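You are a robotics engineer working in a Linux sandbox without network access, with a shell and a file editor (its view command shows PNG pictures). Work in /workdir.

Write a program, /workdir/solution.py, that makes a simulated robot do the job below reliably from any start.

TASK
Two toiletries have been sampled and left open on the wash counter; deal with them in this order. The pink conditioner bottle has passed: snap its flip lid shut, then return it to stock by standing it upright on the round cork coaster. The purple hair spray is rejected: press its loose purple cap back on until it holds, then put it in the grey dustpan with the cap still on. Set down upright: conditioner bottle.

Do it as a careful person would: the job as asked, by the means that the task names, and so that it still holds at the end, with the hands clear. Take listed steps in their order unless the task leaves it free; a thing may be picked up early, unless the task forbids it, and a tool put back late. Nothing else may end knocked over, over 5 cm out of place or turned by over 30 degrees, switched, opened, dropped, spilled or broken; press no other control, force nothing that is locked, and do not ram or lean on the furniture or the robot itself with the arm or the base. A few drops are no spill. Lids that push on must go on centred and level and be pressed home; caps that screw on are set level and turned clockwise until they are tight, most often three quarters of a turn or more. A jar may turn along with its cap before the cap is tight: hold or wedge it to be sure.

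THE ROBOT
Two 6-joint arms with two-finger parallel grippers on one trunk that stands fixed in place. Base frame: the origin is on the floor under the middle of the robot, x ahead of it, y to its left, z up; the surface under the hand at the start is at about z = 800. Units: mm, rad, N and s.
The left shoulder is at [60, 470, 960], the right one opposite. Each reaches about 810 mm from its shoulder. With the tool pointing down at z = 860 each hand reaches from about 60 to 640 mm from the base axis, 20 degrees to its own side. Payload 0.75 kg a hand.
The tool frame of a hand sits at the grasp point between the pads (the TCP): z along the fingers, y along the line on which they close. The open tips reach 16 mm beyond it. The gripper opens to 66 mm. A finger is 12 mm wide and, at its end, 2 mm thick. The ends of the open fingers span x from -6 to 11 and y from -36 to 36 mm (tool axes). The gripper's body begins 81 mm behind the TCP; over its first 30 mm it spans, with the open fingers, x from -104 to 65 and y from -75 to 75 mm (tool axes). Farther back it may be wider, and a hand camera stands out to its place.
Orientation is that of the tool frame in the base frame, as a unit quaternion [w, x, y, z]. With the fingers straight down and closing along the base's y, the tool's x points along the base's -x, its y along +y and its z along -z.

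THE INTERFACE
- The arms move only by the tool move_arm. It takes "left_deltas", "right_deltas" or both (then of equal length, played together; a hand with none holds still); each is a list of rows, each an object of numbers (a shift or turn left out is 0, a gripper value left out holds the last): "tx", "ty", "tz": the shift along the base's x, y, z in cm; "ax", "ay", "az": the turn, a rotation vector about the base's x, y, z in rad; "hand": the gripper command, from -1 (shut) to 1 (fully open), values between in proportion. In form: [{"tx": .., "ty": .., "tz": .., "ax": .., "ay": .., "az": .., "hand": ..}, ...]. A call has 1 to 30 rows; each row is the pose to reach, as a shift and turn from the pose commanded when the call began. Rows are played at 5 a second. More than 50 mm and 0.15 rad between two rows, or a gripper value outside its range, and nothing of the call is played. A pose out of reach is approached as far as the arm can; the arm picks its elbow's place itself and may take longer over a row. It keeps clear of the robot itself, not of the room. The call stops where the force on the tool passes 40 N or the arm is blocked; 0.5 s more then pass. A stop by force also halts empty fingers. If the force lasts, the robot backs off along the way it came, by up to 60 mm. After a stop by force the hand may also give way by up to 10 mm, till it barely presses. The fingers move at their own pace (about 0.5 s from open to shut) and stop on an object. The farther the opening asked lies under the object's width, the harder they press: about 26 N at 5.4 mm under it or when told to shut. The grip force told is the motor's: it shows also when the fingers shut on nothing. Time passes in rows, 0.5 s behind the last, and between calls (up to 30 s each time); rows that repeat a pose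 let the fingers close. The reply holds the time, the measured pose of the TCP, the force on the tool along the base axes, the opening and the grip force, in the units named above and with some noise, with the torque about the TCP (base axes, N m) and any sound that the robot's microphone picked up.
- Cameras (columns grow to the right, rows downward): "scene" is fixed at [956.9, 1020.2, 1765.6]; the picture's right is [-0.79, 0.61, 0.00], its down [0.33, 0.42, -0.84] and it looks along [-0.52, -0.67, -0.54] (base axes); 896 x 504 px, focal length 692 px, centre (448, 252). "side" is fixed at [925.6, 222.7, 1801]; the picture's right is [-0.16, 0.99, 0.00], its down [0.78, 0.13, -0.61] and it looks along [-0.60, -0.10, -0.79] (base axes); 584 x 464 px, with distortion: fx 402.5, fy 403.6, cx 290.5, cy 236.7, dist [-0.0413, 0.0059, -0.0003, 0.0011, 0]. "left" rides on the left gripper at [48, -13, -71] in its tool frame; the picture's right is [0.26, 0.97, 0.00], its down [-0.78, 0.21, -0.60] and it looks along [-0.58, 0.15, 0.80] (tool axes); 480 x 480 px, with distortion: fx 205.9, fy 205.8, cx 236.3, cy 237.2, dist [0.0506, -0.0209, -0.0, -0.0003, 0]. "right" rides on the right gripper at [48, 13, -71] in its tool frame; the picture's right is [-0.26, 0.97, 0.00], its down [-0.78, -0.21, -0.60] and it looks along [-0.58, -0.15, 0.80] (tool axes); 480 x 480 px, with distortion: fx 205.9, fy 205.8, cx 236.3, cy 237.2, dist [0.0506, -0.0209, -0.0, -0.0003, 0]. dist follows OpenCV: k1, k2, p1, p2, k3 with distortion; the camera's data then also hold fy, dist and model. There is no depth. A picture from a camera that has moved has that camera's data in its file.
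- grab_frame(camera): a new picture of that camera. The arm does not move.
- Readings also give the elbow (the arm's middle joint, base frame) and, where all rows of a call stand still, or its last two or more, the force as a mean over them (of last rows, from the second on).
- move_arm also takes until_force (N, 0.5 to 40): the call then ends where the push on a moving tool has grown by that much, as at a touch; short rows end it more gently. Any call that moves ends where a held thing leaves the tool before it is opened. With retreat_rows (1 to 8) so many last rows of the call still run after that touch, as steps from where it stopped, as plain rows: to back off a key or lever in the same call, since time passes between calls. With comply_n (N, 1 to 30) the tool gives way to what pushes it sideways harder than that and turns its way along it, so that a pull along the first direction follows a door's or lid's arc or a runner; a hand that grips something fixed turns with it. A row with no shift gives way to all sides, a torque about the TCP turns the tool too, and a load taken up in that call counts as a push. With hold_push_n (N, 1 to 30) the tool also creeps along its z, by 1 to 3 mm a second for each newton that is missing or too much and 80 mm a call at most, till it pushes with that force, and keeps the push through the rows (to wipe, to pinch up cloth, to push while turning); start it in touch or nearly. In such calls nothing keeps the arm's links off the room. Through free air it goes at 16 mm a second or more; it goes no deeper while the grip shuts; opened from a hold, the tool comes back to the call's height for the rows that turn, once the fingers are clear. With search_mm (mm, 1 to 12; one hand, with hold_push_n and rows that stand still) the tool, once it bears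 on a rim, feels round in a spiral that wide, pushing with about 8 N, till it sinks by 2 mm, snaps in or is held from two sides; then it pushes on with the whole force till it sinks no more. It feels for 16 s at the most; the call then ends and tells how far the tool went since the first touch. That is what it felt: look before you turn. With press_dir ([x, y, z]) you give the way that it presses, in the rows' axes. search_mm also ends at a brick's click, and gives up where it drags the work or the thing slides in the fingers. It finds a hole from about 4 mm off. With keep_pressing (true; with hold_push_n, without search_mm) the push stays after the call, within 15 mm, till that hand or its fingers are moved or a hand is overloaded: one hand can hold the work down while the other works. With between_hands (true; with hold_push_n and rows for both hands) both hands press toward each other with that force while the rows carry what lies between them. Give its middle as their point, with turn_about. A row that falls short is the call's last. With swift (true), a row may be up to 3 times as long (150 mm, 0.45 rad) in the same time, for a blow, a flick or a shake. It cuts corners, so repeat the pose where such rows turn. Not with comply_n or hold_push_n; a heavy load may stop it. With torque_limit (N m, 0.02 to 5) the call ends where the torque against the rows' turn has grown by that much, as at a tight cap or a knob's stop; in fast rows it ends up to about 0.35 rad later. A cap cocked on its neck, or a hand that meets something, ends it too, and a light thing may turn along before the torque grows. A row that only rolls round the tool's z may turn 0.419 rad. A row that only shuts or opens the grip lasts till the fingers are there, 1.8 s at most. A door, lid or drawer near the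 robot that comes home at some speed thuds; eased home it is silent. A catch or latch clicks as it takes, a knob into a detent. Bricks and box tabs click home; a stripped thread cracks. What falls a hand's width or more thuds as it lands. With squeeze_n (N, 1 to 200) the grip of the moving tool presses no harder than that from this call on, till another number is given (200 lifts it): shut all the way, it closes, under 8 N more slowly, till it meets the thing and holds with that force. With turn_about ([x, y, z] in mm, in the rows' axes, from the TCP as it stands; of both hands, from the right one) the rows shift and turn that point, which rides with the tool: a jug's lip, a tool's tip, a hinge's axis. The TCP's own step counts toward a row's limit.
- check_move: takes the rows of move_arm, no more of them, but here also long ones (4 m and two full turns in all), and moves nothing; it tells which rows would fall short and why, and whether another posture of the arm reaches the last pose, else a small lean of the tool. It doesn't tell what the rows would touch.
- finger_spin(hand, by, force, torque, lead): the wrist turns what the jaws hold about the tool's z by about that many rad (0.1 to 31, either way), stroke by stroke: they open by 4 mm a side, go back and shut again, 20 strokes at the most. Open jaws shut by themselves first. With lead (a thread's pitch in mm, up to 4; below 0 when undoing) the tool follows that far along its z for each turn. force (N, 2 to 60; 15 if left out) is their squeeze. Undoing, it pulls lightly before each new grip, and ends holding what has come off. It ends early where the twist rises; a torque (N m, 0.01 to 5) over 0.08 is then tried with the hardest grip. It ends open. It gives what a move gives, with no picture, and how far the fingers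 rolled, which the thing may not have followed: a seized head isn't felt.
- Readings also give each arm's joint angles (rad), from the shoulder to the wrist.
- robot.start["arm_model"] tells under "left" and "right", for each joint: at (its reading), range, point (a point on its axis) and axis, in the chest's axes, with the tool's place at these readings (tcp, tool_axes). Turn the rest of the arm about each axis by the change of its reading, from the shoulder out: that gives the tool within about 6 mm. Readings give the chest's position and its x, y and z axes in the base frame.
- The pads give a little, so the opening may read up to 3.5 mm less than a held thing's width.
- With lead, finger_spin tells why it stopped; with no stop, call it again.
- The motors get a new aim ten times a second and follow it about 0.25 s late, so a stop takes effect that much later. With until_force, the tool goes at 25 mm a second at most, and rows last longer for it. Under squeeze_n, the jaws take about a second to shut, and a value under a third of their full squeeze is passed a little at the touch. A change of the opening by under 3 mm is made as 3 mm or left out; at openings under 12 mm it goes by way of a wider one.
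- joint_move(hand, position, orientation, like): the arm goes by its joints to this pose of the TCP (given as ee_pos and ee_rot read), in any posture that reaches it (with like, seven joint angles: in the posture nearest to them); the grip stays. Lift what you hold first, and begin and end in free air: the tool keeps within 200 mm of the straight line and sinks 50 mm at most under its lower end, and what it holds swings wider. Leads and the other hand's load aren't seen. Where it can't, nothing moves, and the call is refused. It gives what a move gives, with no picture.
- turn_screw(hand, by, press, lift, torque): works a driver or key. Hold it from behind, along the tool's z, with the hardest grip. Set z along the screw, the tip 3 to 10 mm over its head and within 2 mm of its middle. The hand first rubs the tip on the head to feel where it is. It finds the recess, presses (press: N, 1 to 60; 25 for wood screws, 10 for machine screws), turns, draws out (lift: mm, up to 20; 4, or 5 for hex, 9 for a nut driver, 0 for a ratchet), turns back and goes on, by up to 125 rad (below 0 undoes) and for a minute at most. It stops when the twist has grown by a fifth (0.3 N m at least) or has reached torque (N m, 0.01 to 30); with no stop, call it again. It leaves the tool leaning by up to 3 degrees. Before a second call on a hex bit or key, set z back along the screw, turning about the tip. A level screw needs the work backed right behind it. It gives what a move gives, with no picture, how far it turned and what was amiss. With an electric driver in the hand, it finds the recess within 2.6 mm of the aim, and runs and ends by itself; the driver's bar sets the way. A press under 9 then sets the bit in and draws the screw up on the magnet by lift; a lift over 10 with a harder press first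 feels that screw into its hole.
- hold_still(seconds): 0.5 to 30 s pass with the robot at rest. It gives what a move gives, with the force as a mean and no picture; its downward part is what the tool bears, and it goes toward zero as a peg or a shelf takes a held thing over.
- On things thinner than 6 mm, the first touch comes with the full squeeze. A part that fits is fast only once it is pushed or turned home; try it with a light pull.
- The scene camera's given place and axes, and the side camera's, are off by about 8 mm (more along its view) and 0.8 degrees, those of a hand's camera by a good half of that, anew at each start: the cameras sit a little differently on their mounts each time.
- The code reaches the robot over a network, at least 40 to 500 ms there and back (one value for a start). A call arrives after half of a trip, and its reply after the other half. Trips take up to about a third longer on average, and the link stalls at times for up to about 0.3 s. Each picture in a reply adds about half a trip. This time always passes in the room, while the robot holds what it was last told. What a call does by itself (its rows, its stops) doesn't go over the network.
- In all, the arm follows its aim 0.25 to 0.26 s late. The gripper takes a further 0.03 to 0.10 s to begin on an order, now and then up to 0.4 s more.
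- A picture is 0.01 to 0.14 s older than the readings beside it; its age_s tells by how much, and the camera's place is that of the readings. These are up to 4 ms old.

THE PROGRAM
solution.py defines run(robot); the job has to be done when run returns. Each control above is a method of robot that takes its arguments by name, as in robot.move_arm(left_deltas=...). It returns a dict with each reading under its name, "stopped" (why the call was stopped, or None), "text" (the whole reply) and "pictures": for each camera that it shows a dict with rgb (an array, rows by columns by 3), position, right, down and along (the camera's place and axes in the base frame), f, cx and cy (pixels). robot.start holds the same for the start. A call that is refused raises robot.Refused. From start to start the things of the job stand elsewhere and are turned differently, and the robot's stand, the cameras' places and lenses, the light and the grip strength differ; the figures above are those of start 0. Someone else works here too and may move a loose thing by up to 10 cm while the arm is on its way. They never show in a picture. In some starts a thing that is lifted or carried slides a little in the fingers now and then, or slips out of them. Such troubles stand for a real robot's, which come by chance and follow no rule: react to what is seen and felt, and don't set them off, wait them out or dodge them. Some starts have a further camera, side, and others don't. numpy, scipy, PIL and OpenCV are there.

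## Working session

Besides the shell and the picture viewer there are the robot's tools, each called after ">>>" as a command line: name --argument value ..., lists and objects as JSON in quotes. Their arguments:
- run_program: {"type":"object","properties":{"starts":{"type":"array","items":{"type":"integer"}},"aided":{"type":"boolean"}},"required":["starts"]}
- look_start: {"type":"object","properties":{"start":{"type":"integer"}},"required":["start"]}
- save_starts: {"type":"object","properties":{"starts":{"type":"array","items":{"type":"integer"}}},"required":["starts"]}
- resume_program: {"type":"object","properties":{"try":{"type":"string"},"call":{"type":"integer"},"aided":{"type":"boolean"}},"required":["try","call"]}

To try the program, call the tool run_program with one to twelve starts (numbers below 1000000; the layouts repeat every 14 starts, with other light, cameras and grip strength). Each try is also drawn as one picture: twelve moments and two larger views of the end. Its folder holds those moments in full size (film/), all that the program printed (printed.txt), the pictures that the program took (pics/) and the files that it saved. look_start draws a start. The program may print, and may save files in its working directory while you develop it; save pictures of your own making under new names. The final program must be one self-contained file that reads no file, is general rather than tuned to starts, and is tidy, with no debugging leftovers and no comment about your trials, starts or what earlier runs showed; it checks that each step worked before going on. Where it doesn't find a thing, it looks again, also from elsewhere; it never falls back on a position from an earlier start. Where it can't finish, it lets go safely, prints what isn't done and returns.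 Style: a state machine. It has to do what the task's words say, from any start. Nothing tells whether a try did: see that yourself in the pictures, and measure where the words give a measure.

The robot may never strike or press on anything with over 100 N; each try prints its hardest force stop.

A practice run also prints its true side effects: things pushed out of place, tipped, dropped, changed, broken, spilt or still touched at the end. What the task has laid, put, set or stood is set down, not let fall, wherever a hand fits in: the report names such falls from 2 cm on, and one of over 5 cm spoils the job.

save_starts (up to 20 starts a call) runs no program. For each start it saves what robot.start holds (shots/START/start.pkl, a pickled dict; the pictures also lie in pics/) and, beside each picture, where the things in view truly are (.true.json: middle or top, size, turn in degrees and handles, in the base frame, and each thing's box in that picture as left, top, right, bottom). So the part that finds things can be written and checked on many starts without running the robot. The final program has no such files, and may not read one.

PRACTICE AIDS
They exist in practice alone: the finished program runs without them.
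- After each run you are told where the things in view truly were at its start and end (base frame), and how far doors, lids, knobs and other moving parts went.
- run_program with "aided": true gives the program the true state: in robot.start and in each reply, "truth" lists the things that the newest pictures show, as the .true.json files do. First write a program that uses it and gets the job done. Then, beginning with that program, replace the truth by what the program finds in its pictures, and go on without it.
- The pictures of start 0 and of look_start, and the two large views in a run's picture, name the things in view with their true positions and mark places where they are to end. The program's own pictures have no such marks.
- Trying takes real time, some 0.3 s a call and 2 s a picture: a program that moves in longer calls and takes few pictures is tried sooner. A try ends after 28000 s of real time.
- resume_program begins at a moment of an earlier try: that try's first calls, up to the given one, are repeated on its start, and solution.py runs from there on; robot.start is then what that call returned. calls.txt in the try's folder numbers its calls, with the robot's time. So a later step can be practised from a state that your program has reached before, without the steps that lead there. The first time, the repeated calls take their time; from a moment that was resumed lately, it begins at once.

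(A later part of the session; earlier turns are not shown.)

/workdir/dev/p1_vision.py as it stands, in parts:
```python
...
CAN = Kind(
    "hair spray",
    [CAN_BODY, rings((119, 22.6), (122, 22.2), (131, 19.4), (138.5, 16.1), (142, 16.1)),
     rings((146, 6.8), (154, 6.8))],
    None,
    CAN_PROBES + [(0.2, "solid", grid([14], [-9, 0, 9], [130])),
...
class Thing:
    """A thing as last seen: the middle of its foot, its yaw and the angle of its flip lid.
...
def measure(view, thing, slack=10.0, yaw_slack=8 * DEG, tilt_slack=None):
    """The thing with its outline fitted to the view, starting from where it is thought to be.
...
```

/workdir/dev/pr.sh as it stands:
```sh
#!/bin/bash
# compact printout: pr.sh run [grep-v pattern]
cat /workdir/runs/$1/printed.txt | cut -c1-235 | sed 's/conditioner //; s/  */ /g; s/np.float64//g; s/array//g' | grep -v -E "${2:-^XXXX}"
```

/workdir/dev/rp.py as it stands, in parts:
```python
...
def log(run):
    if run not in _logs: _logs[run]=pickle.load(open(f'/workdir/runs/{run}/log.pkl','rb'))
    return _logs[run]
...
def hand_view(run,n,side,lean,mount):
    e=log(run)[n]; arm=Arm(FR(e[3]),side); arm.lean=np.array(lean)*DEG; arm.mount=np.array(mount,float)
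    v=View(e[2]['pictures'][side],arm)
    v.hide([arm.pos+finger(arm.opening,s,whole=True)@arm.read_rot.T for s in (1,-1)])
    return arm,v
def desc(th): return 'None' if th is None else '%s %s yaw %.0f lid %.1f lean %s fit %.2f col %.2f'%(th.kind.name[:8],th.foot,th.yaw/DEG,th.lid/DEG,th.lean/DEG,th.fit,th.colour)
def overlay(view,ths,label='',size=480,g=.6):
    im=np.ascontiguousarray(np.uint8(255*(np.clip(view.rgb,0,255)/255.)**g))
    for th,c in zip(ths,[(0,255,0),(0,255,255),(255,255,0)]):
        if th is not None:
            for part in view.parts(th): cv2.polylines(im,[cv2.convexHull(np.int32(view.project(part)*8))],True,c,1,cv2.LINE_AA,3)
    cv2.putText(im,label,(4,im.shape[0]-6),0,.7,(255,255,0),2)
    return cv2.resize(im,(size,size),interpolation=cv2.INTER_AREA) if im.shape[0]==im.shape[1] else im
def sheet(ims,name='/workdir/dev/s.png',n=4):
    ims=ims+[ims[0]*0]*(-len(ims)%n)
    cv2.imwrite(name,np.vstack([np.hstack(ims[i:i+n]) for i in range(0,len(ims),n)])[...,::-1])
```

View /workdir/dev/s.png

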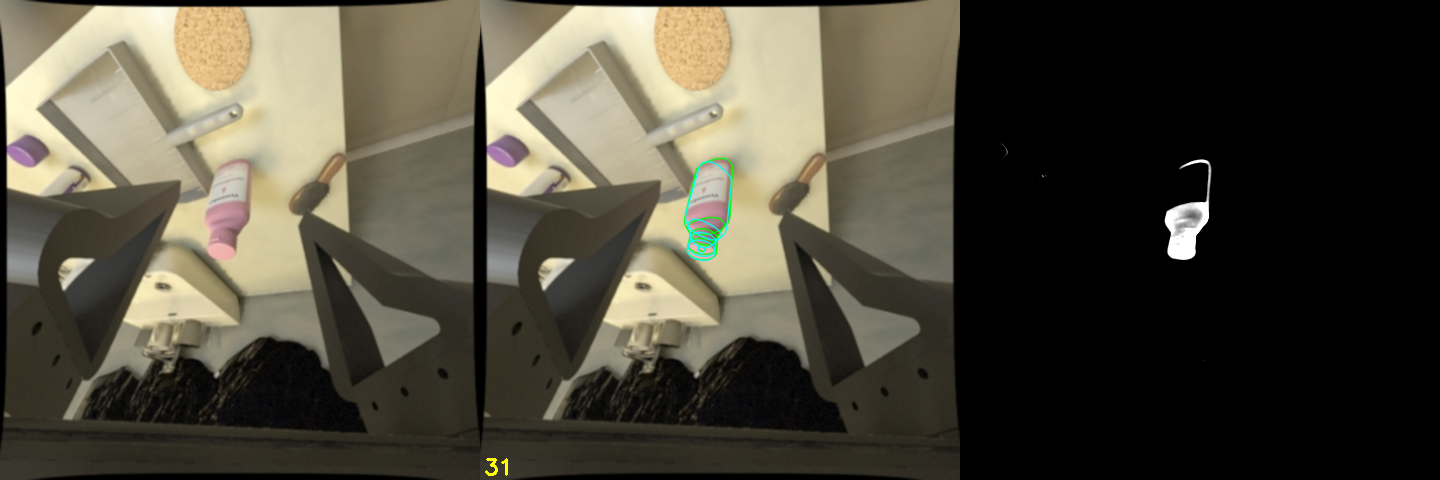

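```bash
cd /workdir; dev/pr.sh 016_start6 | cut -c1-200 | sed -n '/inspect_spray/,$p' | sed -n 1,50p
```

```text
inspect_spray
 83 r move [ 7.7 -202.5 -42.6] to [ 276.5 -312.4 1097.3] yaw 35 pitch 14 err [-0. -0.1 -2.7] [-0.8 0.6 -0.3] F [8.9, 7.7, 8.5] op 66.0 t 96.6
 mount right [-3.6 -5.7 6.1] 0.83
 84 see hair spray [ 418.9 -202.3 800.9] yaw 0 lid 0.0 lean [-3. -0.9] fit 0.81 col 0.73 true [ 410. -209. 877.] err [8.9 6.7 0.9] tilt 0
 85 r move [-10.2 181.7 1. ] to [ 266.3 -130.7 1098.3] yaw 59 pitch 15 err [ 1.4 0.6 -1.7] [ 0.2 -0.2 0.1] F [-6.6, -11.6, -8.8] op 66.0 t 99.2
 86 see dustpan [372.8 36.7 800. ] yaw 86 lid 0.0 lean [-3. -0.9] fit 0.81 col 1.00 true [370. 30. 805.] err [2.8 6.7 0. ] tilt None
 89 r move [ -84.3 -162.9 3. ] to [ 182. -293.6 1101.3] yaw 55 pitch 15 err [-0.1 0.4 1.3] [ 0.2 -0.2 0. ] F [4.3, 9.0, 6.8] op 66.0 t 102.2
 90 see purple cap [ 290.5 -170. 798.6] yaw 0 lid 0.0 lean [-3. -0.9] fit 0.86 col 0.98 true [ 290. -180. 821.] err [ 0.5 10. -0.9] tilt 0
take_cap
 92 r move [ 40.3 80.1 -199.2] to [ 222.3 -213.5 902.1] yaw 33 pitch 45 err [-2.6 -1.8 -1.3] [-0.2 0.3 0. ] F [2.7, 0.8, 5.5] op 66.0 t 105.1
 93 see purple cap [ 280.3 -186.5 791.3] yaw 0 lid 0.0 lean [-3.1 -2.2] fit 0.85 col 1.00 true [ 290. -180. 821.] err [-9.7 -6.5 -8.2] tilt 0
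 94 r move [ -8. -15. -5.9] to [ 214.3 -228.5 896.2] yaw 32 pitch 45 err [-0.4 -0.2 0.1] [-0.3 -0.5 0.1] F [3.3, 13.3, -3.4] op 66.0 t 106.8
 95 see purple cap [ 282.6 -187.5 792.3] yaw 0 lid 0.0 lean [-3.1 -2.9] fit 0.86 col 0.65 true [ 290. -180. 821.] err [-7.4 -7.5 -7.2] tilt 0
 96 r move [ 37.6 23.1 -40.5] to [ 251.9 -205.4 855.7] yaw 33 pitch 45 err [-0.8 1.1 1.1] [ 0.2 -0. 0. ] F [-6.8, -8.5, 4.4] op 66.0 t 109.1
 97 see purple cap [ 283.4 -189.5 793.2] yaw 0 lid 0.0 lean [-1.6 -3.4] fit 0.82 col 1.00 true [ 290. -180. 821.] err [-6.6 -9.5 -6.3] tilt 0
 98 r move [ 30.6 16.8 -36.8] to [ 282.5 -188.6 818.9] yaw 33 pitch 45 err [-0.9 0.9 -1.3] [0.2 0.2 0.5] F [-6.0, -7.5, 7.6] op 66.0 t 111.1
 99 see purple cap [ 283.7 -189.7 793.4] yaw 0 lid 0.0 lean [-0.8 -4.4] fit 0.70 col 0.77 true [ 290. -180. 821.] err [-6.3 -9.7 -6.1] tilt 0
 100 grip (0,) {} 44.7
 101 r move [ 1.2 -0.1 22.2] to [ 285.5 -187.9 841.1] yaw 33 pitch 47 err [ 1.2 -0.1 0.2] [ 0.3 -0.1 -0.3] F [-1.5, 1.5, -10.5] op 44.7 t 114.6
 102 held purple cap [ 284.9 -186.5 816.7] yaw -0 lid 0.0 lean [-0.7 -3.9] fit 0.70 col 0.84 in hand [17.5 1.2 17. ] d [-2.1 2.6 0.6] true [ 292. -179. 845.] err [-7.1 -7.5 -6.8] tilt 1
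fit_cap
 104 r move [134.2 -16.9 177.7] to [ 419.7 -204.8 1018.8] yaw 18 pitch 46 err [ 0.6 -1. -1.5] [-0.3 0.2 0.2] F [-9.0, -7.3, -4.3] op 44.7 t 119.0
 105 held purple cap [ 419.5 -203.1 994.6] yaw -16 lid 0.0 lean [-0.9 -3.9] fit 0.77 col 1.00 in hand [17. 1.4 17.2] d [-0.5 0.3 0.2] true [ 424. -206. 1016.] err [-4.5 2.9 0.1] tilt 5
 105 LOST hair spray [ 409. -200. 797.8] yaw 0 lid 0.0 lean [-2.1 -1.2] fit 0.79 col 0.00 true [ 410. -209. 877.] err [-1. 9. -2.2] tilt 0
lost sight of the hair spray
fit_cap
 109 r move [-4.5 -9.6 -2.2] to [ 415.2 -214.4 1016.6] yaw 16 pitch 45 err [ 1. -0.5 -2.6] [-0.3 0.3 -0.1] F [10.2, 11.5, -0.6] op 44.7 t 121.1
 110 held purple cap [ 414.2 -213.4 992.2] yaw -17 lid 0.0 lean [-0.6 -4.4] fit 0.78 col 1.00 in hand [17.8 1. 16.7] d [ 0.8 -0.5 -0.5] true [ 418. -216. 1013.] err [-3.8 2.6 0.7] tilt 6
 110 LOST hair spray [ 402.4 -210.3 797.3] yaw 0 lid 0.0 lean [-2.1 -3.6] fit 0.34 col 0.00 true [ 410. -209. 877.] err [-7.6 -1.3 -2.7] tilt 0
lost sight of the hair spray
fit_cap
 114 r move [ 1.8 -0.1 4.4] to [ 417. -214.5 1021. ] yaw 16 pitch 45 err [ 1.9 -1.3 1.6] [ 0.2 -0.2 -0.6] F [1.0, 0.0, -9.8] op 44.7 t 123.3
 115 held purple cap [ 416.1 -212.6 997. ] yaw -18 lid 0.0 lean [-0.7 -4.3] fit 0.78 col 1.00 in hand [17.3 1.7 16.7] d [-0.5 0.7 0. ] true [ 420. -216. 1018.] err [-3.9 3.4 0.5] tilt 5
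 115 LOST hair spray [ 406. -210. 795.4] yaw 0 lid 0.0 lean [-2.3 -4.4] fit 0.37 col 0.00 true [ 410. -209. 877.] err [-4. -1. -4.6] tilt 0
lost sight of the hair spray
fit_cap
 119 r move [-2.8 -0.1 -4. ] to [ 414.2 -214.6 1017. ] yaw 17 pitch 45 err [-0.8 -1. -2. ] [-0.2 0.5 -0.3] F [11.4, 9.7, 2.3] op 44.7 t 125.5
 120 held purple cap [ 413.3 -213.4 992.8] yaw -17 lid 0.0 lean [-0.6 -4.6] fit 0.77 col 0.99 in hand [17.5 1. 16.8] d [ 0.2 -0.7 0.1] true [ 417. -216. 1013.] err [-3.7 2.6 1.3] tilt 6
 120 LOST hair spray [ 406.2 -210.1 796.1] yaw 0 lid 0.0 lean [-2. -4.5] fit 0.27 col 0.00 true [ 410. -209. 877.] err [-3.8 -1.1 -3.9] tilt 0
lost sight of the hair spray
fit_cap
 124 r move [0.8 2.3 3.2] to [ 415. -212.3 1020.2] yaw 17 pitch 45 err [0.1 1.1 1. ] [ 0. -0.2 0.3] F [1.3, 2.8, -6.9] op 44.7 t 127.7
 125 held purple cap [ 414.5 -211. 996.4] yaw -17 lid 0.0 lean [-1.2 -4.2] fit 0.78 col 1.00 in hand [16.9 1.1 16.8] d [-0.7 0.1 0.1] true [ 418. -214. 1017.] err [-3.5 3. 0.9] tilt 5
 125 LOST hair spray [ 406. -209.6 799.6] yaw 0 lid 0.0 lean [-1.1 -6.1] fit 0.30 col 0.00 true [ 410. -209. 877.] err [-4. -0.6 -0.4] tilt 0
lost sight of the hair spray
fit_cap
 129 r move [-0.9 1.6 0.2] to [ 414.1 -210.7 1020.4] yaw 18 pitch 45 err [-0.4 2.2 1.6] [ 0.4 -0.3 0.6] F [-7.0, -9.3, -2.0] op 44.7 t 129.9
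 130 held purple cap [ 413.2 -209.2 996.4] yaw -16 lid 0.0 lean [-1.1 -4.1] fit 0.77 col 1.00 in hand [17.3 1.4 16.6] d [ 0.4 0.3 -0.2] true [ 418. -212. 1017.] err [-4.8 2.8 0.9] tilt 5
 130 LOST hair spray [ 413.9 -206.8 789.8] yaw 0 lid 0.0 lean [-1.7 -4.8] fit 0.31 col 0.00 true [ 410. -209. 877.] err [ 3.9 2.2 -10.2] tilt 0
lost sight of the hair spray
```

```bash
cd /workdir; ls runs/016_start6; dev/pr.sh 016_start6 | grep mount
```

```text
calls.txt
film
film.png
log.pkl
pics
printed.txt
seen0.jpg
seen1.jpg
seen2.jpg
solution.py
 mount left [ 5.6 0.3 -5.3] 0.84
 mount right [-3.6 -5.7 6.1] 0.83
```

```bash
cd /workdir/dev; cat > t21.py <<'E'
from rp import *
run='016_start6'
ims=[]
for n in (105,110):
    arm,v=hand_view(run,n,'right',[-0.8,-4.4],[-3.6,-5.7,6.1])
    known=Thing(CAN,np.array([409,-200,797.8]),0,0.0)
    m=measure(v,known)
    print(desc(m))
    ims+=[overlay(v,[],''),overlay(v,[m],str(n)),np.uint8(255*np.dstack([v.colours['solid'],v.colours['purple'],v.colours['pink']]))]
sheet(ims,n=3)
E
python3 t21.py
```

```text
hair spr [ 409.3 -197.4  796.4] yaw 0 lid 0.0 lean [-0.8 -0.5] fit 0.80 col 0.00
hair spr [ 406.8 -204.1  800.9] yaw 0 lid 0.0 lean [-3.8 -1.3] fit 0.78 col 0.00
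```

View /workdir/dev/s.png

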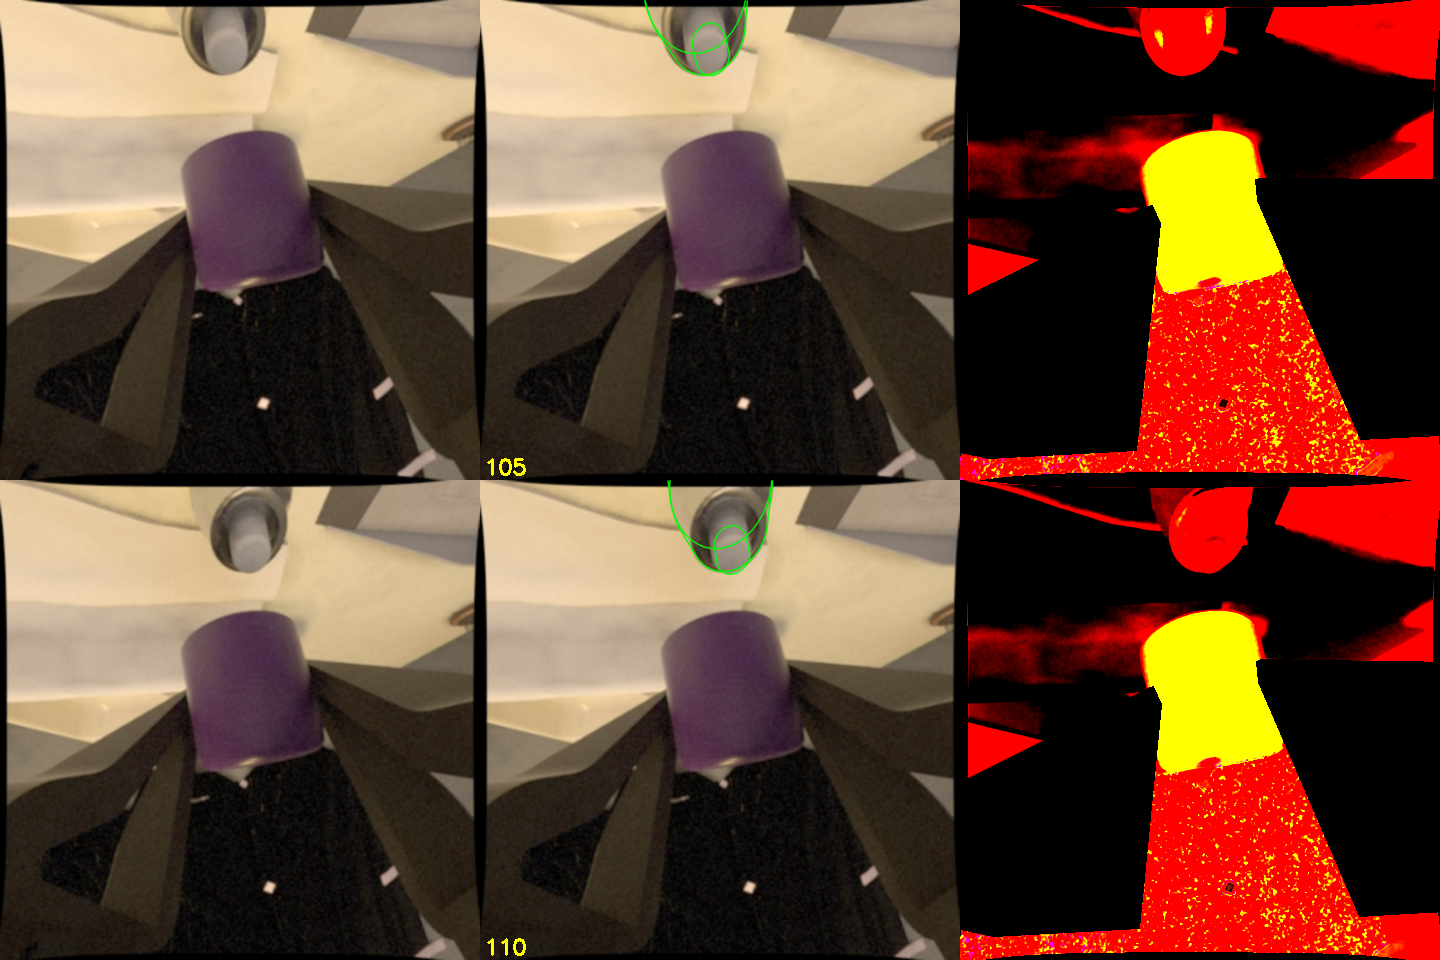

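```bash
cd /workdir; dev/pr.sh 016_start3 | cut -c1-200 | sed -n '1,16p'; echo ...;  dev/pr.sh 016_start3 marks | cut -c1-200 | sed -n '/^take_can/,$p' | sed -n 1,70p
```

```text
inspect_bottle
 3 l move [ 57.8 -439.5 -32.1] to [ 343. 178.2 1097.8] yaw -47 pitch 14 err [-1.1 -1.5 -2.2] [0.2 0.6 0.3] F [-10.4, 11.4, -9.5] op 66.0 t 4.5
 mount left [ 7.6 -1.6 -11.9] 0.86
 4 see bottle [482. 70.5 799.8] yaw 362 lid 121.1 lean [ 3. -4.] fit 0.77 col 0.80 true [480. 70. 897.] err [2. 0.5 0.3] tilt 0 yaw 0 lid 120.0
tip_lid
 5 grip (32,) {} 32.0
 6 l move [ 160.9 19.9 -103.9] to [505.2 196.7 994.6] yaw -87 pitch 90 err [ 2. 0.4 -1.9] [ 0.4 -0.3 0.7] F [-16.3, 1.6, 4.0] op 32.0 t 10.6
 7 LOST bottle [484.2 58.9 791.1] yaw 361 lid 125.2 lean [ 2.8 -3.7] fit 0.27 col -0.03 true [480. 70. 897.] err [ 4.2 -11.1 -8.4] tilt 0 yaw 0 lid 120.0
setback: lost sight of the bottle
inspect_bottle
 8 grip (66.0,) {} 66.0
 9 l move [-146.8 -12. 106.1] to [ 358.9 184.5 1101.6] yaw -46 pitch 16 err [ 0.3 -2.8 1.6] [-1. -0.1 -0.5] F [-12.2, 11.3, -11.5] op 66.0 t 16.7
 10 see bottle [485.5 68.1 802. ] yaw 2 lid 120.5 lean [ 3.2 -4.3] fit 0.75 col 0.82 true [480. 70. 897.] err [ 5.5 -1.9 2.5] tilt 0 yaw 0 lid 120.0
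tip_lid
 11 grip (32,) {} 32.0
 12 l move [ 148. 11.4 -105. ] to [507.1 196.3 997.1] yaw -88 pitch 89 err [-0.7 2.5 -1.6] [1.2 0.2 0.4] F [-17.3, 1.4, 3.8] op 32.0 t 22.6
...
take_can
 133 r move [ 82.3 -186.7 -143.8] to [ 341.5 -394.3 954.8] yaw 42 pitch 55 err [-1.9 -0.8 -1.4] [-0.3 0.3 0.3] F [0.1, 2.4, 7.2] op 66.0 t 150.2
 134 see hair spray+cap [ 425.1 -345.8 810.6] yaw 0 lid 0.0 lean [-3.4 1.8] fit 0.80 col 0.78 true [ 411. -334. 877.] err [ 14.1 -11.8 10.6] tilt 0
 135 r move [ 11.9 -17.6 21.1] to [ 353.4 -411.9 975.9] yaw 41 pitch 56 err [ 1.7 -0.7 1.4] [ 0.3 -0.5 -0.4] F [3.3, 0.9, -10.9] op 66.0 t 152.1
 136 see hair spray+cap [ 424.5 -344.8 811.2] yaw 0 lid 0.0 lean [-3.4 2.1] fit 0.79 col 0.87 true [ 411. -334. 877.] err [ 13.5 -10.8 11.2] tilt 0
 137 r move [ 36.5 39. -38.2] to [ 389.9 -372.9 937.7] yaw 42 pitch 55 err [-0.9 1.9 -0. ] [0.1 0.5 0.3] F [-10.2, -2.5, 2.6] op 66.0 t 154.1
 138 see hair spray+cap [ 423.5 -345.4 808.3] yaw 0 lid 0.0 lean [-3.7 1.8] fit 0.78 col 0.92 true [ 411. -334. 877.] err [ 12.5 -11.4 8.3] tilt 0
 139 r move [ 34.3 28. -34.3] to [ 424.2 -344.9 903.4] yaw 42 pitch 55 err [0.7 0.5 0.1] [ 0.1 -0.3 0.6] F [-9.0, -3.3, 5.8] op 66.0 t 156.0
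 140 see hair spray+cap [ 422.6 -345.3 806. ] yaw 0 lid 0.0 lean [-3. 1.1] fit 0.79 col 0.93 true [ 411. -334. 877.] err [ 11.6 -11.3 6. ] tilt 0
 141 grip (0,) {} 46.0
 142 r move [ 0.5 0.2 19.9] to [ 426.9 -344.1 923.9] yaw 41 pitch 57 err [ 0.5 0.2 -2.1] [ 0. -0.1 -0.3] F [1.8, -0.4, -12.9] op 46.0 t 159.2
 143 held hair spray+cap [ 424.9 -345.2 826.2] yaw -0 lid 0.0 lean [-2.8 1.1] fit 0.80 col 0.94 in hand [83. 1.1 51.5] d [-0.7 -1.4 0.4] true [ 414. -335. 896.] err [ 10.9 -10.2 7.2] tilt 0
bin_can
 check right hand would fall short: row 1 (row 1: joint 4, 6 at its end (1 is at the shoulder); short by 105.0 mm and 0.035 rad; another posture of the arm reaches the last pose)
 check right hand would fall short: row 1 (row 1: joint 4, 6 at its end (1 is at the shoulder); short by 145.0 mm and 0.105 rad; another posture of the arm reaches the last pose)
 149 r move [-24.9 94.1 -0.3] to [ 402. -250. 923.6] yaw 45 pitch 56 err [-1.1 0.4 -0.9] [-0.3 0.5 -0.3] F [-9.3, -4.1, 2.2] op 46.0 t 162.4
 150 held hair spray+cap [ 399.6 -250.9 824.9] yaw 3 lid 0.0 lean [-2.9 1.2] fit 0.74 col 0.86 in hand [83.3 1.3 53. ] d [0.3 0.1 1.5] true [ 389. -243. 897.] err [10.6 -7.9 4.9] tilt 1
 153 r move [-23.2 94.3 2. ] to [ 378.8 -155.7 925.6] yaw 49 pitch 57 err [-0.6 0.9 0.5] [-0.1 -0.5 0.2] F [-8.3, -8.0, 1.8] op 46.0 t 165.1
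 154 held hair spray+cap [ 376.4 -156.9 826.9] yaw 8 lid 0.0 lean [-2.6 1.6] fit 0.73 col 0.92 in hand [84.2 1.5 51.6] d [ 0.8 0.2 -1.4] true [ 366. -150. 900.] err [10.4 -6.9 3.9] tilt 2
 157 r move [-19.4 79.9 -1.2] to [359.4 -75.8 924.4] yaw 53 pitch 57 err [ 0.4 0.5 -1.2] [0.3 0.1 0.4] F [-5.4, -12.0, 0.6] op 46.0 t 167.5
 158 held hair spray+cap [357.5 -77.4 826.2] yaw 11 lid 0.0 lean [-2.8 0.7] fit 0.77 col 0.95 in hand [84.1 1.1 50.8] d [-0.1 -0.3 -0.9] true [346. -71. 899.] err [11.5 -6.4 4.2] tilt 2
 161 r press [ -2.5 -2.6 -16.2] to [356.9 -78.4 908.2] yaw 53 pitch 56 err [-2.2 -2.3 -4. ] [-0.8 1.2 0.4] F [0.1, 2.1, 5.6] op 46.0 t 169.6
 162 r press [ 0.8 0.4 -1.8] to [357.7 -78. 906.4] yaw 53 pitch 57 err [-1.4 -1.9 0.2] [-0.1 0.8 0.4] F [-1.7, 1.6, 9.0] op 46.0 t 170.6
 163 r press [1.8 0.7 0. ] to [359.5 -77.3 906.4] yaw 54 pitch 58 err [ 0.4 -1.2 6.2] [0.8 0.5 0.5] F [-3.2, -2.5, 13.3] op 46.0 t 171.7
 164 r move [0.8 0.9 0.7] to [360.3 -76.4 907.1] yaw 54 pitch 57 err [0.8 0.9 0.7] [0.2 0.7 0.5] F [-0.8, -0.5, -12.4] op 46.0 t 172.7
 165 grip (66.0,) {} 66.0
 166 r move [-36.1 -56.4 44.3] to [ 324.8 -132.2 953.4] yaw 52 pitch 58 err [ 3.9 -2.2 1.2] [ 0. -0.3 -1.2] F [8.0, 10.9, -7.5] op 66.0 t 176.0
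inspect_spray
 167 r move [-33.9 -31.1 66.7] to [ 290.9 -163.3 1020.1] yaw 50 pitch 39 err [ 35.5 50. -79.9] [ 17.9 -16.3 -0.1] F [1.9, 2.1, -10.0] op 66.0 t 177.7
setback: the right hand fell short
inspect_spray
 168 r move [-14.2 -14.1 32.7] to [ 276.7 -177.4 1052.8] yaw 48 pitch 34 err [ 21.3 35.9 -47.2] [ 13. -13.4 0.2] F [3.3, 2.0, -8.7] op 66.0 t 178.9
setback: the right hand fell short
inspect_spray
 169 r move [-10.5 -12.5 19.8] to [ 266.2 -189.9 1072.6] yaw 46 pitch 27 err [ 10.8 23.4 -27.4] [ 7.7 -9.7 -0.1] F [1.6, 0.5, -7.3] op 66.0 t 180.0
setback: the right hand fell short
inspect_spray
 170 r move [-7.5 -7.4 11.7] to [ 258.7 -197.3 1084.3] yaw 44 pitch 24 err [ 3.3 16. -15.7] [ 4.4 -8. -0.1] F [-1.0, -3.7, -7.9] op 66.0 t 181.2
 171 see hair spray+cap [339.7 -73. 807.1] yaw 0 lid 0.0 lean [-3.4 -2.2] fit 0.82 col 0.62 true [345. -75. 881.] err [-5.3 2. 3.1] tilt 0
 172 r move [-4.9 -6. 9.9] to [ 253.8 -203.3 1094.2] yaw 37 pitch 24 err [-0.7 9.9 -5.8] [ 2.2 -9.9 -0.3] F [-4.9, -7.3, -7.9] op 66.0 t 182.5
 173 see dustpan [362.7 -65.7 801.1] yaw 89 lid 0.0 lean [-3.4 -2.2] fit 0.74 col 0.98 true [370. -70. 805.] err [-7.3 4.3 1.1] tilt None
 174 r move [20.3 7.8 24.2] to [ 274.1 -195.5 1118.4] yaw 12 pitch 12 err [-23.1 -3.5 -22.1] [ 0.5 -12.9 24.6] F [-7.9, -8.6, -9.0] op 66.0 t 184.9
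setback: the right hand fell short
All done.
calls 174 clock 184.9 real 488
```

```bash
cd /workdir/dev; cat > t22.py <<'E'
from rp import *
np.set_printoptions(precision=2)
L=log('016_start3')
print({k:v for k,v in L[0][2]['arm_model']['right'].items()})
for n in (143,166,167,168,169,170,172,174):
    name,k,r,last=L[n]
    print(n,name,len(k.get('right_deltas',[])),np.array(last['right_joint angles']),last['clock'])
    if n in(167,168,174): print(r['text'][:900])
L=log('016_start2')
for n,(name,k,r,last) in enumerate(L):
    if name=='move_arm' and 'short' in r['text']: print(n,np.array(last['right_joint angles']),r['text'][:400])
E
python3 t22.py; cd ..; dev/pr.sh 016_start2 marks | cut -c1-200 | sed -n '/^take_can/,$p' | sed -n 1,40p
```

```text
{'at': [0.86341, 0.06824, 0.0, 1.21597, 0.00279, 1.86785, 0.86045], 'range': [[-3.05433, 3.05433], [-1.81514, 1.22173], [0.0, 0.0], [0.03491, 3.10669], [-3.05433, 3.05433], [-1.8326, 2.19911], [-3.05433, 3.05433]], 'point': [[60.0, -470.0, -48.0], [60.0, -470.0, 0.0], [60.0, -470.0, 0.0], [111.9, -409.3, 295.2], [236.6, -263.5, 351.8], [298.9, -190.6, 380.0], [298.0, -191.2, 275.3]], 'axis': [[0.0, 0.0, 1.0], [-0.76, 0.6499, 0.0], [0.0, 0.0, 0.0], [-0.76, 0.6499, 0.0], [0.6234, 0.729, 0.2827], [-0.7605, 0.6493, 0.0026], [-0.0088, -0.0063, -0.9999]], 'slides': [False, False, False, False, False, False, False], 'tcp': [297.2, -191.8, 180.3], 'tool_axes': [[-1.0, -0.0029, 0.008], [-0.0029, 1.0, -0.0062], [-0.008, -0.0063, -0.9999]]}
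143 grab_frame 0 [ 0.04 -0.02  0.    2.49  1.92  0.63 -2.38] 159.2
166 move_arm 7 [ 0.9  -0.06  0.    2.41  3.05  0.27 -3.05] 176.0
167 move_arm 10 [ 0.95 -0.31  0.    2.21  3.06 -0.51 -3.06] 177.7
clock: 177.7
left_ee_pos: [286.8, 622.4, 1130.5]
left_ee_rot: [-0.055, -0.002, 0.998, -0.03]
left_force: [-0.8, -0.2, 0.3]
left_moment: [-0.06, 0.01, -0.03]
left_opening: 65.8
left_gripper_force: 0.0
left_joint angles: [-0.583, -0.18, 0.0, 1.539, -0.012, 1.908, -0.585]
left_elbow: [64.0, 472.9, 1265.9]
right_ee_pos: [290.9, -163.3, 1020.1]
right_ee_rot: [0.327, -0.413, 0.837, 0.15]
right_force: [1.9, 2.1, -10.0]
right_moment: [0.26, -0.25, 0.04]
right_opening: 66.0
right_gripper_force: 0.1
right_joint angles: [0.946, -0.309, 0.0, 2.206, 3.061, -0.511, -3.058]
right_elbow: [39.9, -497.9, 1264.0]
right hand out of reach, approached as far as the arm can: row 6 (row 6: joint 4, 6 at its end (1 is at the shoulder); short by 21.0 mm and 0.087 rad)
right joints allow a turn about the tool's z of: [6.109, 0.0]
chest position: [-0.1, 0.0, 960.0]
chest axes: [[1.0, 0.0, 0.0], [0.0, 1.0, 0.0], [0.
168 move_arm 6 [ 0.96 -0.36  0.    2.09  3.06 -0.78 -3.06] 178.9
clock: 178.9
left_ee_pos: [286.8, 622.4, 1130.5]
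left_ee_rot: [-0.055, -0.002, 0.998, -0.03]
left_force: [-1.2, -0.5, -0.8]
left_moment: [0.0, 0.02, -0.01]
left_opening: 65.8
left_gripper_force: 0.1
left_joint angles: [-0.583, -0.18, 0.0, 1.539, -0.012, 1.908, -0.585]
left_elbow: [64.0, 472.9, 1265.9]
right_ee_pos: [276.7, -177.4, 1052.8]
right_ee_rot: [0.288, -0.423, 0.85, 0.125]
right_force: [3.3, 2.0, -8.7]
right_moment: [0.34, -0.04, 0.01]
right_opening: 66.0
right_gripper_force: 0.0
right_joint angles: [0.965, -0.363, 0.0, 2.094, 3.061, -0.777, -3.061]
right_elbow: [31.1, -512.0, 1261.9]
right hand out of reach, approached as far as the arm can: row 3 (row 3: joint 4, 6 at its end (1 is at the shoulder); short by 10.0 mm and 0.052 rad)
right joints allow a turn about the tool's z of: [6.109, 0.0]
chest position: [-0.1, 0.0, 960.0]
chest axes: [[1.0, 0.0, 0.0], [0.0, 1.0, 0.0], [0.0,
169 move_arm 5 [ 0.97 -0.36  0.    1.99  3.06 -1.   -3.06] 180.0
170 move_arm 4 [ 0.99 -0.36  0.    1.93  3.06 -1.12 -3.06] 181.2
172 move_arm 4 [ 0.99 -0.36  0.    1.89  3.06 -1.2  -3.06] 182.5
174 move_arm 13 [ 0.95 -0.15  0.    1.55  3.06 -1.55 -2.62] 184.9
clock: 184.9
left_ee_pos: [286.8, 622.5, 1130.4]
left_ee_rot: [-0.055, -0.002, 0.998, -0.03]
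left_force: [-1.6, -0.6, 0.4]
left_moment: [-0.02, 0.03, -0.03]
left_opening: 65.8
left_gripper_force: 0.0
left_joint angles: [-0.583, -0.18, 0.0, 1.539, -0.012, 1.908, -0.585]
left_elbow: [64.0, 472.9, 1265.9]
right_ee_pos: [274.1, -195.5, 1118.4]
right_ee_rot: [0.096, -0.211, 0.972, 0.033]
right_force: [-7.9, -8.6, -9.0]
right_moment: [0.23, -0.27, 0.03]
right_opening: 66.0
right_gripper_force: 0.1
right_joint angles: [0.955, -0.148, 0.0, 1.555, 3.061, -1.546, -2.621]
right_elbow: [67.9, -458.0, 1266.0]
right hand out of reach, approached as far as the arm can: row 8 (row 8: joint 4 at its end (1 is at the shoulder); short by 4.0 mm and 0.07 rad)
right joints allow a turn about the tool's z of: [5.585, -0.349]
chest position: [-0.1, 0.0, 960.0]
chest axes: [[1.0, 0.0, 0.0], [0.0, 1.0, 0.0], [0.
184 [ 0.92  0.53  0.    1.62  1.96  0.02 -1.89] clock: 191.7
left_ee_pos: [337.8, 305.8, 1138.5]
left_ee_rot: [-0.017, 0.003, 1.0, 0.007]
left_force: [-1.4, -0.4, -0.9]
left_moment: [0.03, -0.03, 0.0]
left_opening: 65.7
left_gripper_force: 0.0
left_joint angles: [0.531, -0.065, 0.0, 1.384, 0.007, 1.862, 0.525]
left_elbow: [94.1, 449.9, 1263.0]
right_ee_pos: [434.6, 25.7, 916.2]
right_ee_rot: [0.417, -0.365, 0.799, 0.234]
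right_force: [-4.6, -11
take_can
 164 r move [ 59.2 -227.9 -137.1] to [ 391.3 -255. 962. ] yaw 59 pitch 54 err [-0.7 -2.7 0.8] [-0.9 0.4 0.6] F [2.6, -1.3, 6.4] op 65.4 t 177.7
 165 see hair spray+cap [ 451. -167.7 804.3] yaw 0 lid 0.0 lean [-3.1 -2.3] fit 0.78 col 0.80 true [ 439. -163. 877.] err [12. -4.7 4.3] tilt 0
 166 r move [ 38. 49.3 -28.3] to [ 429.3 -205.7 933.7] yaw 58 pitch 55 err [2.1 0.3 2.8] [ 0.2 -0.3 -0.1] F [-11.2, -5.9, 2.6] op 65.4 t 179.7
 167 see hair spray+cap [ 449.7 -169.3 803.3] yaw 0 lid 0.0 lean [-3.6 -2. ] fit 0.75 col 0.93 true [ 439. -163. 877.] err [10.7 -6.3 3.3] tilt 0
 168 r move [ 19.8 37. -35.1] to [ 449.1 -168.7 898.6] yaw 58 pitch 55 err [-0.6 0.6 0.3] [ 0.2 -0.1 -0.1] F [-11.0, -8.0, 3.0] op 65.4 t 181.6
 169 see hair spray+cap [ 449. -169.8 801.3] yaw 0 lid 0.0 lean [-3.6 -1.8] fit 0.78 col 0.99 true [ 439. -163. 877.] err [10. -6.8 1.3] tilt 0
 170 grip (0,) {} 46.5
 171 r move [ 0.6 0.3 20. ] to [ 450.3 -167.5 918. ] yaw 58 pitch 55 err [ 0.6 0.3 -2. ] [-0. -0.1 -0.1] F [-0.4, -2.1, -11.2] op 46.5 t 184.8
 172 held hair spray+cap [ 449.9 -169. 821.9] yaw -0 lid 0.0 lean [-3.4 -1.7] fit 0.75 col 0.93 in hand [79.8 -0.5 53.7] d [-0.6 0. -0. ] true [ 441. -163. 897.] err [ 8.9 -6. 1.9] tilt 0
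bin_can
 176 r move [-6.8 96.5 -0.4] to [443.5 -71. 917.6] yaw 55 pitch 55 err [ 0. 0.8 -0.9] [-0.2 -0.3 0.3] F [-8.8, -10.5, 3.0] op 46.5 t 187.6
 177 held hair spray+cap [442.8 -72.6 821.2] yaw -3 lid 0.0 lean [-3.1 -2. ] fit 0.74 col 0.90 in hand [80.4 0.1 53.2] d [ 0.7 0.6 -0.5] true [434. -66. 899.] err [ 8.8 -6.6 -0.8] tilt 1
 180 r move [-8.9 95.3 -0.7] to [434.6 24.3 916.9] yaw 51 pitch 55 err [-2. 0.3 -2.1] [ 0.5 0.2 -0.1] F [-5.7, -12.6, 7.1] op 46.5 t 190.2
 181 held hair spray+cap [433.7 22.9 820.3] yaw -7 lid 0.0 lean [-3.8 -2.2] fit 0.72 col 0.92 in hand [80.5 -0.3 53.4] d [ 0.1 -0.4 0.2] true [426. 30. 901.] err [ 7.7 -7.1 -3.7] tilt 1
 184 r move [ 0. 1.4 -0.7] to [434.6 25.7 916.2] yaw 51 pitch 55 err [ 4.8 -94. -3.3] [0.3 0.1 3.3] F [-4.6, -11.6, 7.8] op 46.2 t 191.7
setback: the right hand fell short
 185 r move [ 0.7 0.8 28.2] to [435.3 26.5 944.4] yaw 51 pitch 58 err [0.7 0.8 8.2] [ 2. -1.5 -0.1] F [9.7, 11.8, -10.7] op 46.2 t 193.0
 186 r move [ 7.6 -103.1 -12.3] to [442.9 -76.6 932.1] yaw 51 pitch 53 err [-1. -5.5 -7.8] [-2.3 1.6 -0.3] F [11.9, 12.9, -7.7] op 46.2 t 194.9
 187 r press [0.7 4.8 7.8] to [443.6 -71.8 939.9] yaw 51 pitch 55 err [-0.3 -0.7 -0. ] [-0.3 0.3 -0.1] F [9.0, 8.2, -8.6] op 46.2 t 196.5
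 188 r press [ 0.1 1. -6.6] to [443.7 -70.8 933.3] yaw 51 pitch 55 err [-0.2 0.3 -0.6] [-0.5 0.2 -0.1] F [1.5, 1.3, 2.2] op 46.2 t 197.7
 189 r press [ 0.7 -0.9 -6.3] to [444.4 -71.7 927. ] yaw 51 pitch 55 err [ 0.5 -0.6 -0.9] [-0.4 0.2 -0.4] F [-0.7, 2.8, 2.7] op 46.2 t 198.8
 190 r press [ 0.7 -1.1 -6.7] to [445.1 -72.8 920.3] yaw 51 pitch 55 err [ 1.2 -1.7 -1.6] [-0.5 0.3 -0.6] F [0.6, 2.4, 2.8] op 46.2 t 200.1
 191 r press [-1.1 0.5 -5.4] to [444. -72.3 914.9] yaw 51 pitch 55 err [ 0.1 -1.2 -1. ] [-0.3 0.4 -0.2] F [-1.4, 4.4, 2.7] op 46.2 t 201.2
 192 r press [-0.3 0.8 -6.4] to [443.7 -71.5 908.5] yaw 51 pitch 55 err [-0.2 -0.4 -1.4] [-0.5 0.3 -0. ] F [1.8, 1.8, 3.6] op 46.2 t 202.4
 193 r press [-0.5 0.3 -7.1] to [443.2 -71.2 901.4] yaw 51 pitch 55 err [-0.7 -0.1 -2.5] [-0.6 0.3 -0.1] F [2.0, 2.7, 4.8] op 46.2 t 203.6
 194 r press [ 0.9 -1.3 -5.2] to [444.1 -72.5 896.2] yaw 51 pitch 55 err [ 0.2 -1.4 -1.7] [-0.4 0.4 -0.2] F [1.7, 3.7, 4.9] op 46.2 t 204.7
 195 r press [1.2 0.7 0.2] to [445.3 -71.8 896.4] yaw 51 pitch 56 err [ 1.4 -0.7 4.5] [ 0.2 -0. -0.4] F [-1.3, 0.1, 8.1] op 46.2 t 205.9
 196 r press [1.8 1. 0.4] to [447.1 -70.8 896.8] yaw 51 pitch 57 err [ 3.2 0.3 10.9] [ 1.1 -0.7 -0.4] F [0.6, 1.5, 11.5] op 46.2 t 207.3
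 197 r move [2.1 2.3 3.6] to [449.2 -68.5 900.4] yaw 51 pitch 56 err [2.1 2.3 3.6] [ 0.4 -0.3 -0.1] F [-0.3, -0.6, -10.0] op 46.2 t 208.4
 198 grip (66.0,) {} 66.0
 199 r move [-41. -51.7 45.3] to [ 408.6 -120.2 949.9] yaw 52 pitch 56 err [0.5 0.4 1. ] [0.2 0. 0.2] F [11.5, 11.0, -6.2] op 66.0 t 211.8
inspect_spray
 200 r move [-77.7 -70.2 152.1] to [ 330.9 -190.4 1102. ] yaw 46 pitch 15 err [1. 1.5 2. ] [ 0.1 -0.2 0.3] F [-9.4, -10.0, -10.3] op 66.0 t 214.6
 201 see hair spray+cap [440.8 -75.7 788. ] yaw 0 lid 0.0 lean [-3.1 -2.2] fit 0.82 col 0.58 true [435. -66. 877.] err [ 5.8 -9.7 -12. ] tilt 0
 202 r move [ 4. 160.3 -1.4] to [ 334.9 -30.1 1100.6] yaw 58 pitch 15 err [-1.5 -0.6 0.6] [ 0.3 -0.1 -0.4] F [-12.3, -19.2, -13.4] op 66.0 t 216.8
 203 see dustpan [422.7 110. 784.4] yaw 88 lid 0.0 lean [-3.1 -2.2] fit 0.77 col 1.00 true [420. 130. 805.] err [ 2.7 -20. -15.6] tilt None
take_can
 207 r move [ 66.8 -136.4 -151.1] to [ 401.7 -166.5 949.5] yaw 66 pitch 54 err [ 0.9 -1. -2.3] [-1.3 0.3 0.3] F [1.3, 1.7, 5.2] op 66.0 t 219.8
 208 see hair spray+cap [447.8 -73.4 797.1] yaw 0 lid 0.0 lean [-5. -1.6] fit 0.79 col 0.51 true [435. -66. 877.] err [12.8 -7.4 -2.9] tilt 0
```

```bash
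cd /workdir/dev; python3 - <<'E'
from rp import *
print(log('016_start2')[184][2]['text'][600:1100])
E
cd ..; for s in 2 5 7; do echo == $s; dev/pr.sh 016_start$s marks | cut -c1-200 | grep -B4 -A1 -E 'setback|lost sight|has moved' | head -60; done; dev/pr.sh 016_start7 | cut -c1-200 | head -24
```

```text
hand out of reach, approached as far as the arm can: row 2 (row 2: the arm can't take that pose from this posture; short by 14.0 mm and 0.017 rad)
right joints allow a turn about the tool's z of: [5.934, -2.967]
chest position: [0.1, -0.1, 960.0]
chest axes: [[1.0, 0.0, 0.0], [0.0, 1.0, 0.0], [0.0, 0.0, 1.0]]
== 2
 85 see dustpan [425.4 131.9 802. ] yaw 89 lid 0.0 lean [ 1. -0.1] fit 0.72 col 0.92 true [420. 130. 805.] err [5.4 1.9 2. ] tilt None
take_bottle
 86 l move [ -6. 14.2 -106.5] to [291.6 252.7 993.4] yaw 25 pitch 55 err [-1.3 -3. -0.1] [ 0.5 0. -0.8] F [-1.9, 12.7, -2.5] op 65.7 t 94.5
 87 see bottle [351.8 308.5 805.3] yaw 179 lid 1.9 lean [-0.1 0.9] fit 0.81 col 1.00 true [356. 317. 903.] err [-4.2 -8.5 -0.2] tilt 0 yaw 2 lid -0.0
setback: the bottle has moved
inspect_bottle
--
 94 see dustpan [427.6 133.9 803.9] yaw 89 lid 0.0 lean [ 1.2 -0.6] fit 0.70 col 0.94 true [420. 130. 805.] err [7.6 3.9 3.9] tilt None
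take_bottle
 95 l move [ -5.1 1.8 -110.4] to [295.4 250.6 990.3] yaw 26 pitch 55 err [-1.7 -2.4 -1.9] [-0.2 -0.2 -0.4] F [-2.4, 12.8, -2.2] op 65.7 t 105.1
 96 see bottle [353.4 309.6 804.3] yaw 2 lid 2.9 lean [0. 0.9] fit 0.82 col 0.99 true [356. 317. 903.] err [-2.6 -7.4 -1.2] tilt 0 yaw 2 lid -0.0
setback: the bottle has moved
inspect_bottle
--
 116 r move [ 36.2 26.2 -37.3] to [ 324. -119.8 854.9] yaw 33 pitch 52 err [-0.8 -0.7 -0.4] [ 0.1 -0.3 0.2] F [-7.4, -10.9, 4.9] op 66.0 t 126.8
 117 see purple cap [356.8 -95. 799.3] yaw 0 lid 0.0 lean [-1.7 -1.3] fit 0.84 col 1.00 true [340. -80. 821.] err [ 16.8 -15. -0.2] tilt 0
 118 r move [ 32.4 25.6 -28.8] to [356.4 -94.2 826.1] yaw 33 pitch 52 err [-0.4 0.8 -0.2] [-0.3 -0.3 -0.1] F [-8.2, -8.9, 5.3] op 66.0 t 128.7
 119 see purple cap [ 445.5 -179.2 804.5] yaw 0 lid 0.0 lean [-1.5 -0.8] fit 0.83 col 0.75 true [340. -80. 821.] err [105.5 -99.2 5. ] tilt 0
setback: the purple cap has moved
inspect_spray
--
 177 held hair spray+cap [442.8 -72.6 821.2] yaw -3 lid 0.0 lean [-3.1 -2. ] fit 0.74 col 0.90 in hand [80.4 0.1 53.2] d [ 0.7 0.6 -0.5] true [434. -66. 899.] err [ 8.8 -6.6 -0.8] tilt 1
 180 r move [-8.9 95.3 -0.7] to [434.6 24.3 916.9] yaw 51 pitch 55 err [-2. 0.3 -2.1] [ 0.5 0.2 -0.1] F [-5.7, -12.6, 7.1] op 46.5 t 190.2
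 181 held hair spray+cap [433.7 22.9 820.3] yaw -7 lid 0.0 lean [-3.8 -2.2] fit 0.72 col 0.92 in hand [80.5 -0.3 53.4] d [ 0.1 -0.4 0.2] true [426. 30. 901.] err [ 7.7 -7.1 -3.7] tilt 1
 184 r move [ 0. 1.4 -0.7] to [434.6 25.7 916.2] yaw 51 pitch 55 err [ 4.8 -94. -3.3] [0.3 0.1 3.3] F [-4.6, -11.6, 7.8] op 46.2 t 191.7
setback: the right hand fell short
 185 r move [ 0.7 0.8 28.2] to [435.3 26.5 944.4] yaw 51 pitch 58 err [0.7 0.8 8.2] [ 2. -1.5 -0.1] F [9.7, 11.8, -10.7] op 46.2 t 193.0
== 5
 100 see hair spray [ 447.2 -362.6 780.6] yaw 0 lid 0.0 lean [-2.9 -9.1] fit 0.59 col 0.57 true [ 422. -358. 877.] err [ 25.2 -4.6 -19.4] tilt 0
 101 r move [ 3.1 -0.7 -23.9] to [ 446.8 -363.1 976.2] yaw -2 pitch 42 err [-0.6 -0.5 3.2] [ 0.5 -0.4 -0.2] F [-2.8, 1.3, 10.1] op 43.9 t 151.6
 102 held purple cap [ 446.4 -363.5 949.7] yaw -7 lid 0.0 lean [-3.6 -8.7] fit 0.79 col 0.85 in hand [17.9 -0.8 19.6] d [ 0.3 -0.3 -0. ] true [ 445. -363. 972.] err [ 1.4 -0.5 -0.8] tilt 11
 102 see hair spray [ 428.5 -358. 797.9] yaw 0 lid 0.0 lean [-4.4 -6.7] fit 0.71 col 0.50 true [ 422. -358. 877.] err [ 6.5 -0. -2.1] tilt 0
the hair spray has moved
fit_cap
== 7
snap_lid
 5 grip (0,) {} 0.0
 7 l move [ 195.8 -158.6 -67. ] to [ 538.8 68.2 1032. ] yaw -10 pitch 78 err [-0.4 -3. -1.3] [-0.5 -0.3 -0.2] F [-9.6, 13.4, 1.3] op 0.0 t 12.4
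 8 LOST bottle [618.5 62.6 788.7] yaw 98 lid -7.5 lean [-0.1 -1.1] fit 0.12 col 0.00 true [480. 120. 897.] err [138.5 -57.4 -10.8] tilt 0 yaw 0 lid 122.2
setback: lost sight of the bottle
inspect_bottle
--
fit_cap
 113 r move [ 98. -133.5 171.4] to [ 381.2 -350.5 1020.6] yaw 41 pitch 43 err [ 2. -1.7 -1.4] [ 0. 0.1 -0.3] F [-10.9, -0.2, -4.6] op 43.4 t 167.8
 114 held purple cap [ 379.2 -353.4 991.8] yaw 16 lid 0.0 lean [-0.4 -2.3] fit 0.82 col 1.00 in hand [21.7 -1. 19.2] d [ 0.3 -1.1 0.4] true [ 381. -354. 1016.] err [-1.8 0.6 -2.7] tilt 5
 114 LOST hair spray [ 384.3 -344.6 797.4] yaw 0 lid 0.0 lean [-1.2 -4.8] fit 0.38 col 0.57 true [ 369. -343. 877.] err [15.3 -1.6 -2.6] tilt 0
lost sight of the hair spray
fit_cap
inspect_bottle
 3 l move [ 71.6 -408. -32.6] to [ 342.6 228.9 1098.2] yaw -41 pitch 14 err [-0.6 -1.7 -1.8] [ 0.5 0.6 -0.2] F [-8.9, 8.9, -7.2] op 66.0 t 5.3
 mount left [ 5.8 -0.1 0.2] 0.84
 4 see bottle [620.2 63.8 793.4] yaw 100 lid -4.2 lean [-0.7 -0.9] fit 0.55 col 0.58 true [480. 120. 897.] err [140.2 -56.2 -6.1] tilt 0 yaw 0 lid 120.0
snap_lid
 5 grip (0,) {} 0.0
 7 l move [ 195.8 -158.6 -67. ] to [ 538.8 68.2 1032. ] yaw -10 pitch 78 err [-0.4 -3. -1.3] [-0.5 -0.3 -0.2] F [-9.6, 13.4, 1.3] op 0.0 t 12.4
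 8 LOST bottle [618.5 62.6 788.7] yaw 98 lid -7.5 lean [-0.1 -1.1] fit 0.12 col 0.00 true [480. 120. 897.] err [138.5 -57.4 -10.8] tilt 0 yaw 0 lid 122.2
setback: lost sight of the bottle
inspect_bottle
 9 grip (66.0,) {} 66.0
 10 l move [-55.1 97.7 67.8] to [ 484.3 164.7 1100. ] yaw -34 pitch 16 err [ 3.3 -0. 0. ] [-0.2 -1.1 0.1] F [-20.0, 13.4, -14.1] op 66.0 t 19.1
 11 see bottle [484.6 117.9 797.8] yaw 10 lid 154.9 lean [0.4 1.7] fit 0.74 col 0.71 true [483. 120. 897.] err [ 1.6 -2.1 -1.7] tilt 0 yaw 9 lid 150.0
tip_lid
 12 grip (32,) {} 32.0
 13 l move [ -0.3 83.1 -111.9] to [484.2 247.8 988.5] yaw -81 pitch 89 err [-3.8 2.4 -3.3] [ 0.9 0.6 -0.7] F [1.6, -1.6, 5.5] op 32.0 t 26.1
 14 see bottle [477.8 120. 789.4] yaw 13 lid 150.1 lean [ 0.2 -0.8] fit 0.79 col 1.00 true [483. 120. 897.] err [ -5.2 -0. -10.1] tilt 0 yaw 9 lid 150.0
 15 l move [ 31.1 -63. 12.4] to [ 515.3 184.8 1000.9] yaw -78 pitch 91 err [1.4 0.1 3.1] [-0.4 -0.9 -0.6] F [-13.9, 4.4, 4.1] op 32.0 t 29.0
 16 see bottle [478.3 116.6 792.1] yaw 9 lid 150.4 lean [ 0.1 -0.8] fit 0.72 col 0.84 true [483. 120. 897.] err [-4.7 -3.4 -7.4] tilt 0 yaw 9 lid 150.0
 17 l move [ 11.9 -49.8 0.3] to [ 527.2 135. 1001.2] yaw -80 pitch 90 err [1.5 0.4 1. ] [-0.2 -0.5 0.6] F [-16.4, 6.0, 3.0] op 32.0 t 31.6
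 18 see bottle [479.1 116. 793.4] yaw 9 lid 149.5 lean [-0.7 -1.3] fit 0.78 col 1.00 true [483. 120. 897.] err [-3.9 -4. -6.1] tilt 0 yaw 9 lid 150.0
 19 grip (0,) {'squeeze': 3} 9.5
 20 l move [-49.2 -6.7 14.4] to [ 479. 127. 1016.5] yaw -81 pitch 90 err [-1. 0.7 2. ] [-0.1 0.6 0. ] F [15.6, -3.3, -4.7] op 9.5 t 39.5
 21 grip (17.5,) {} 17.6
```

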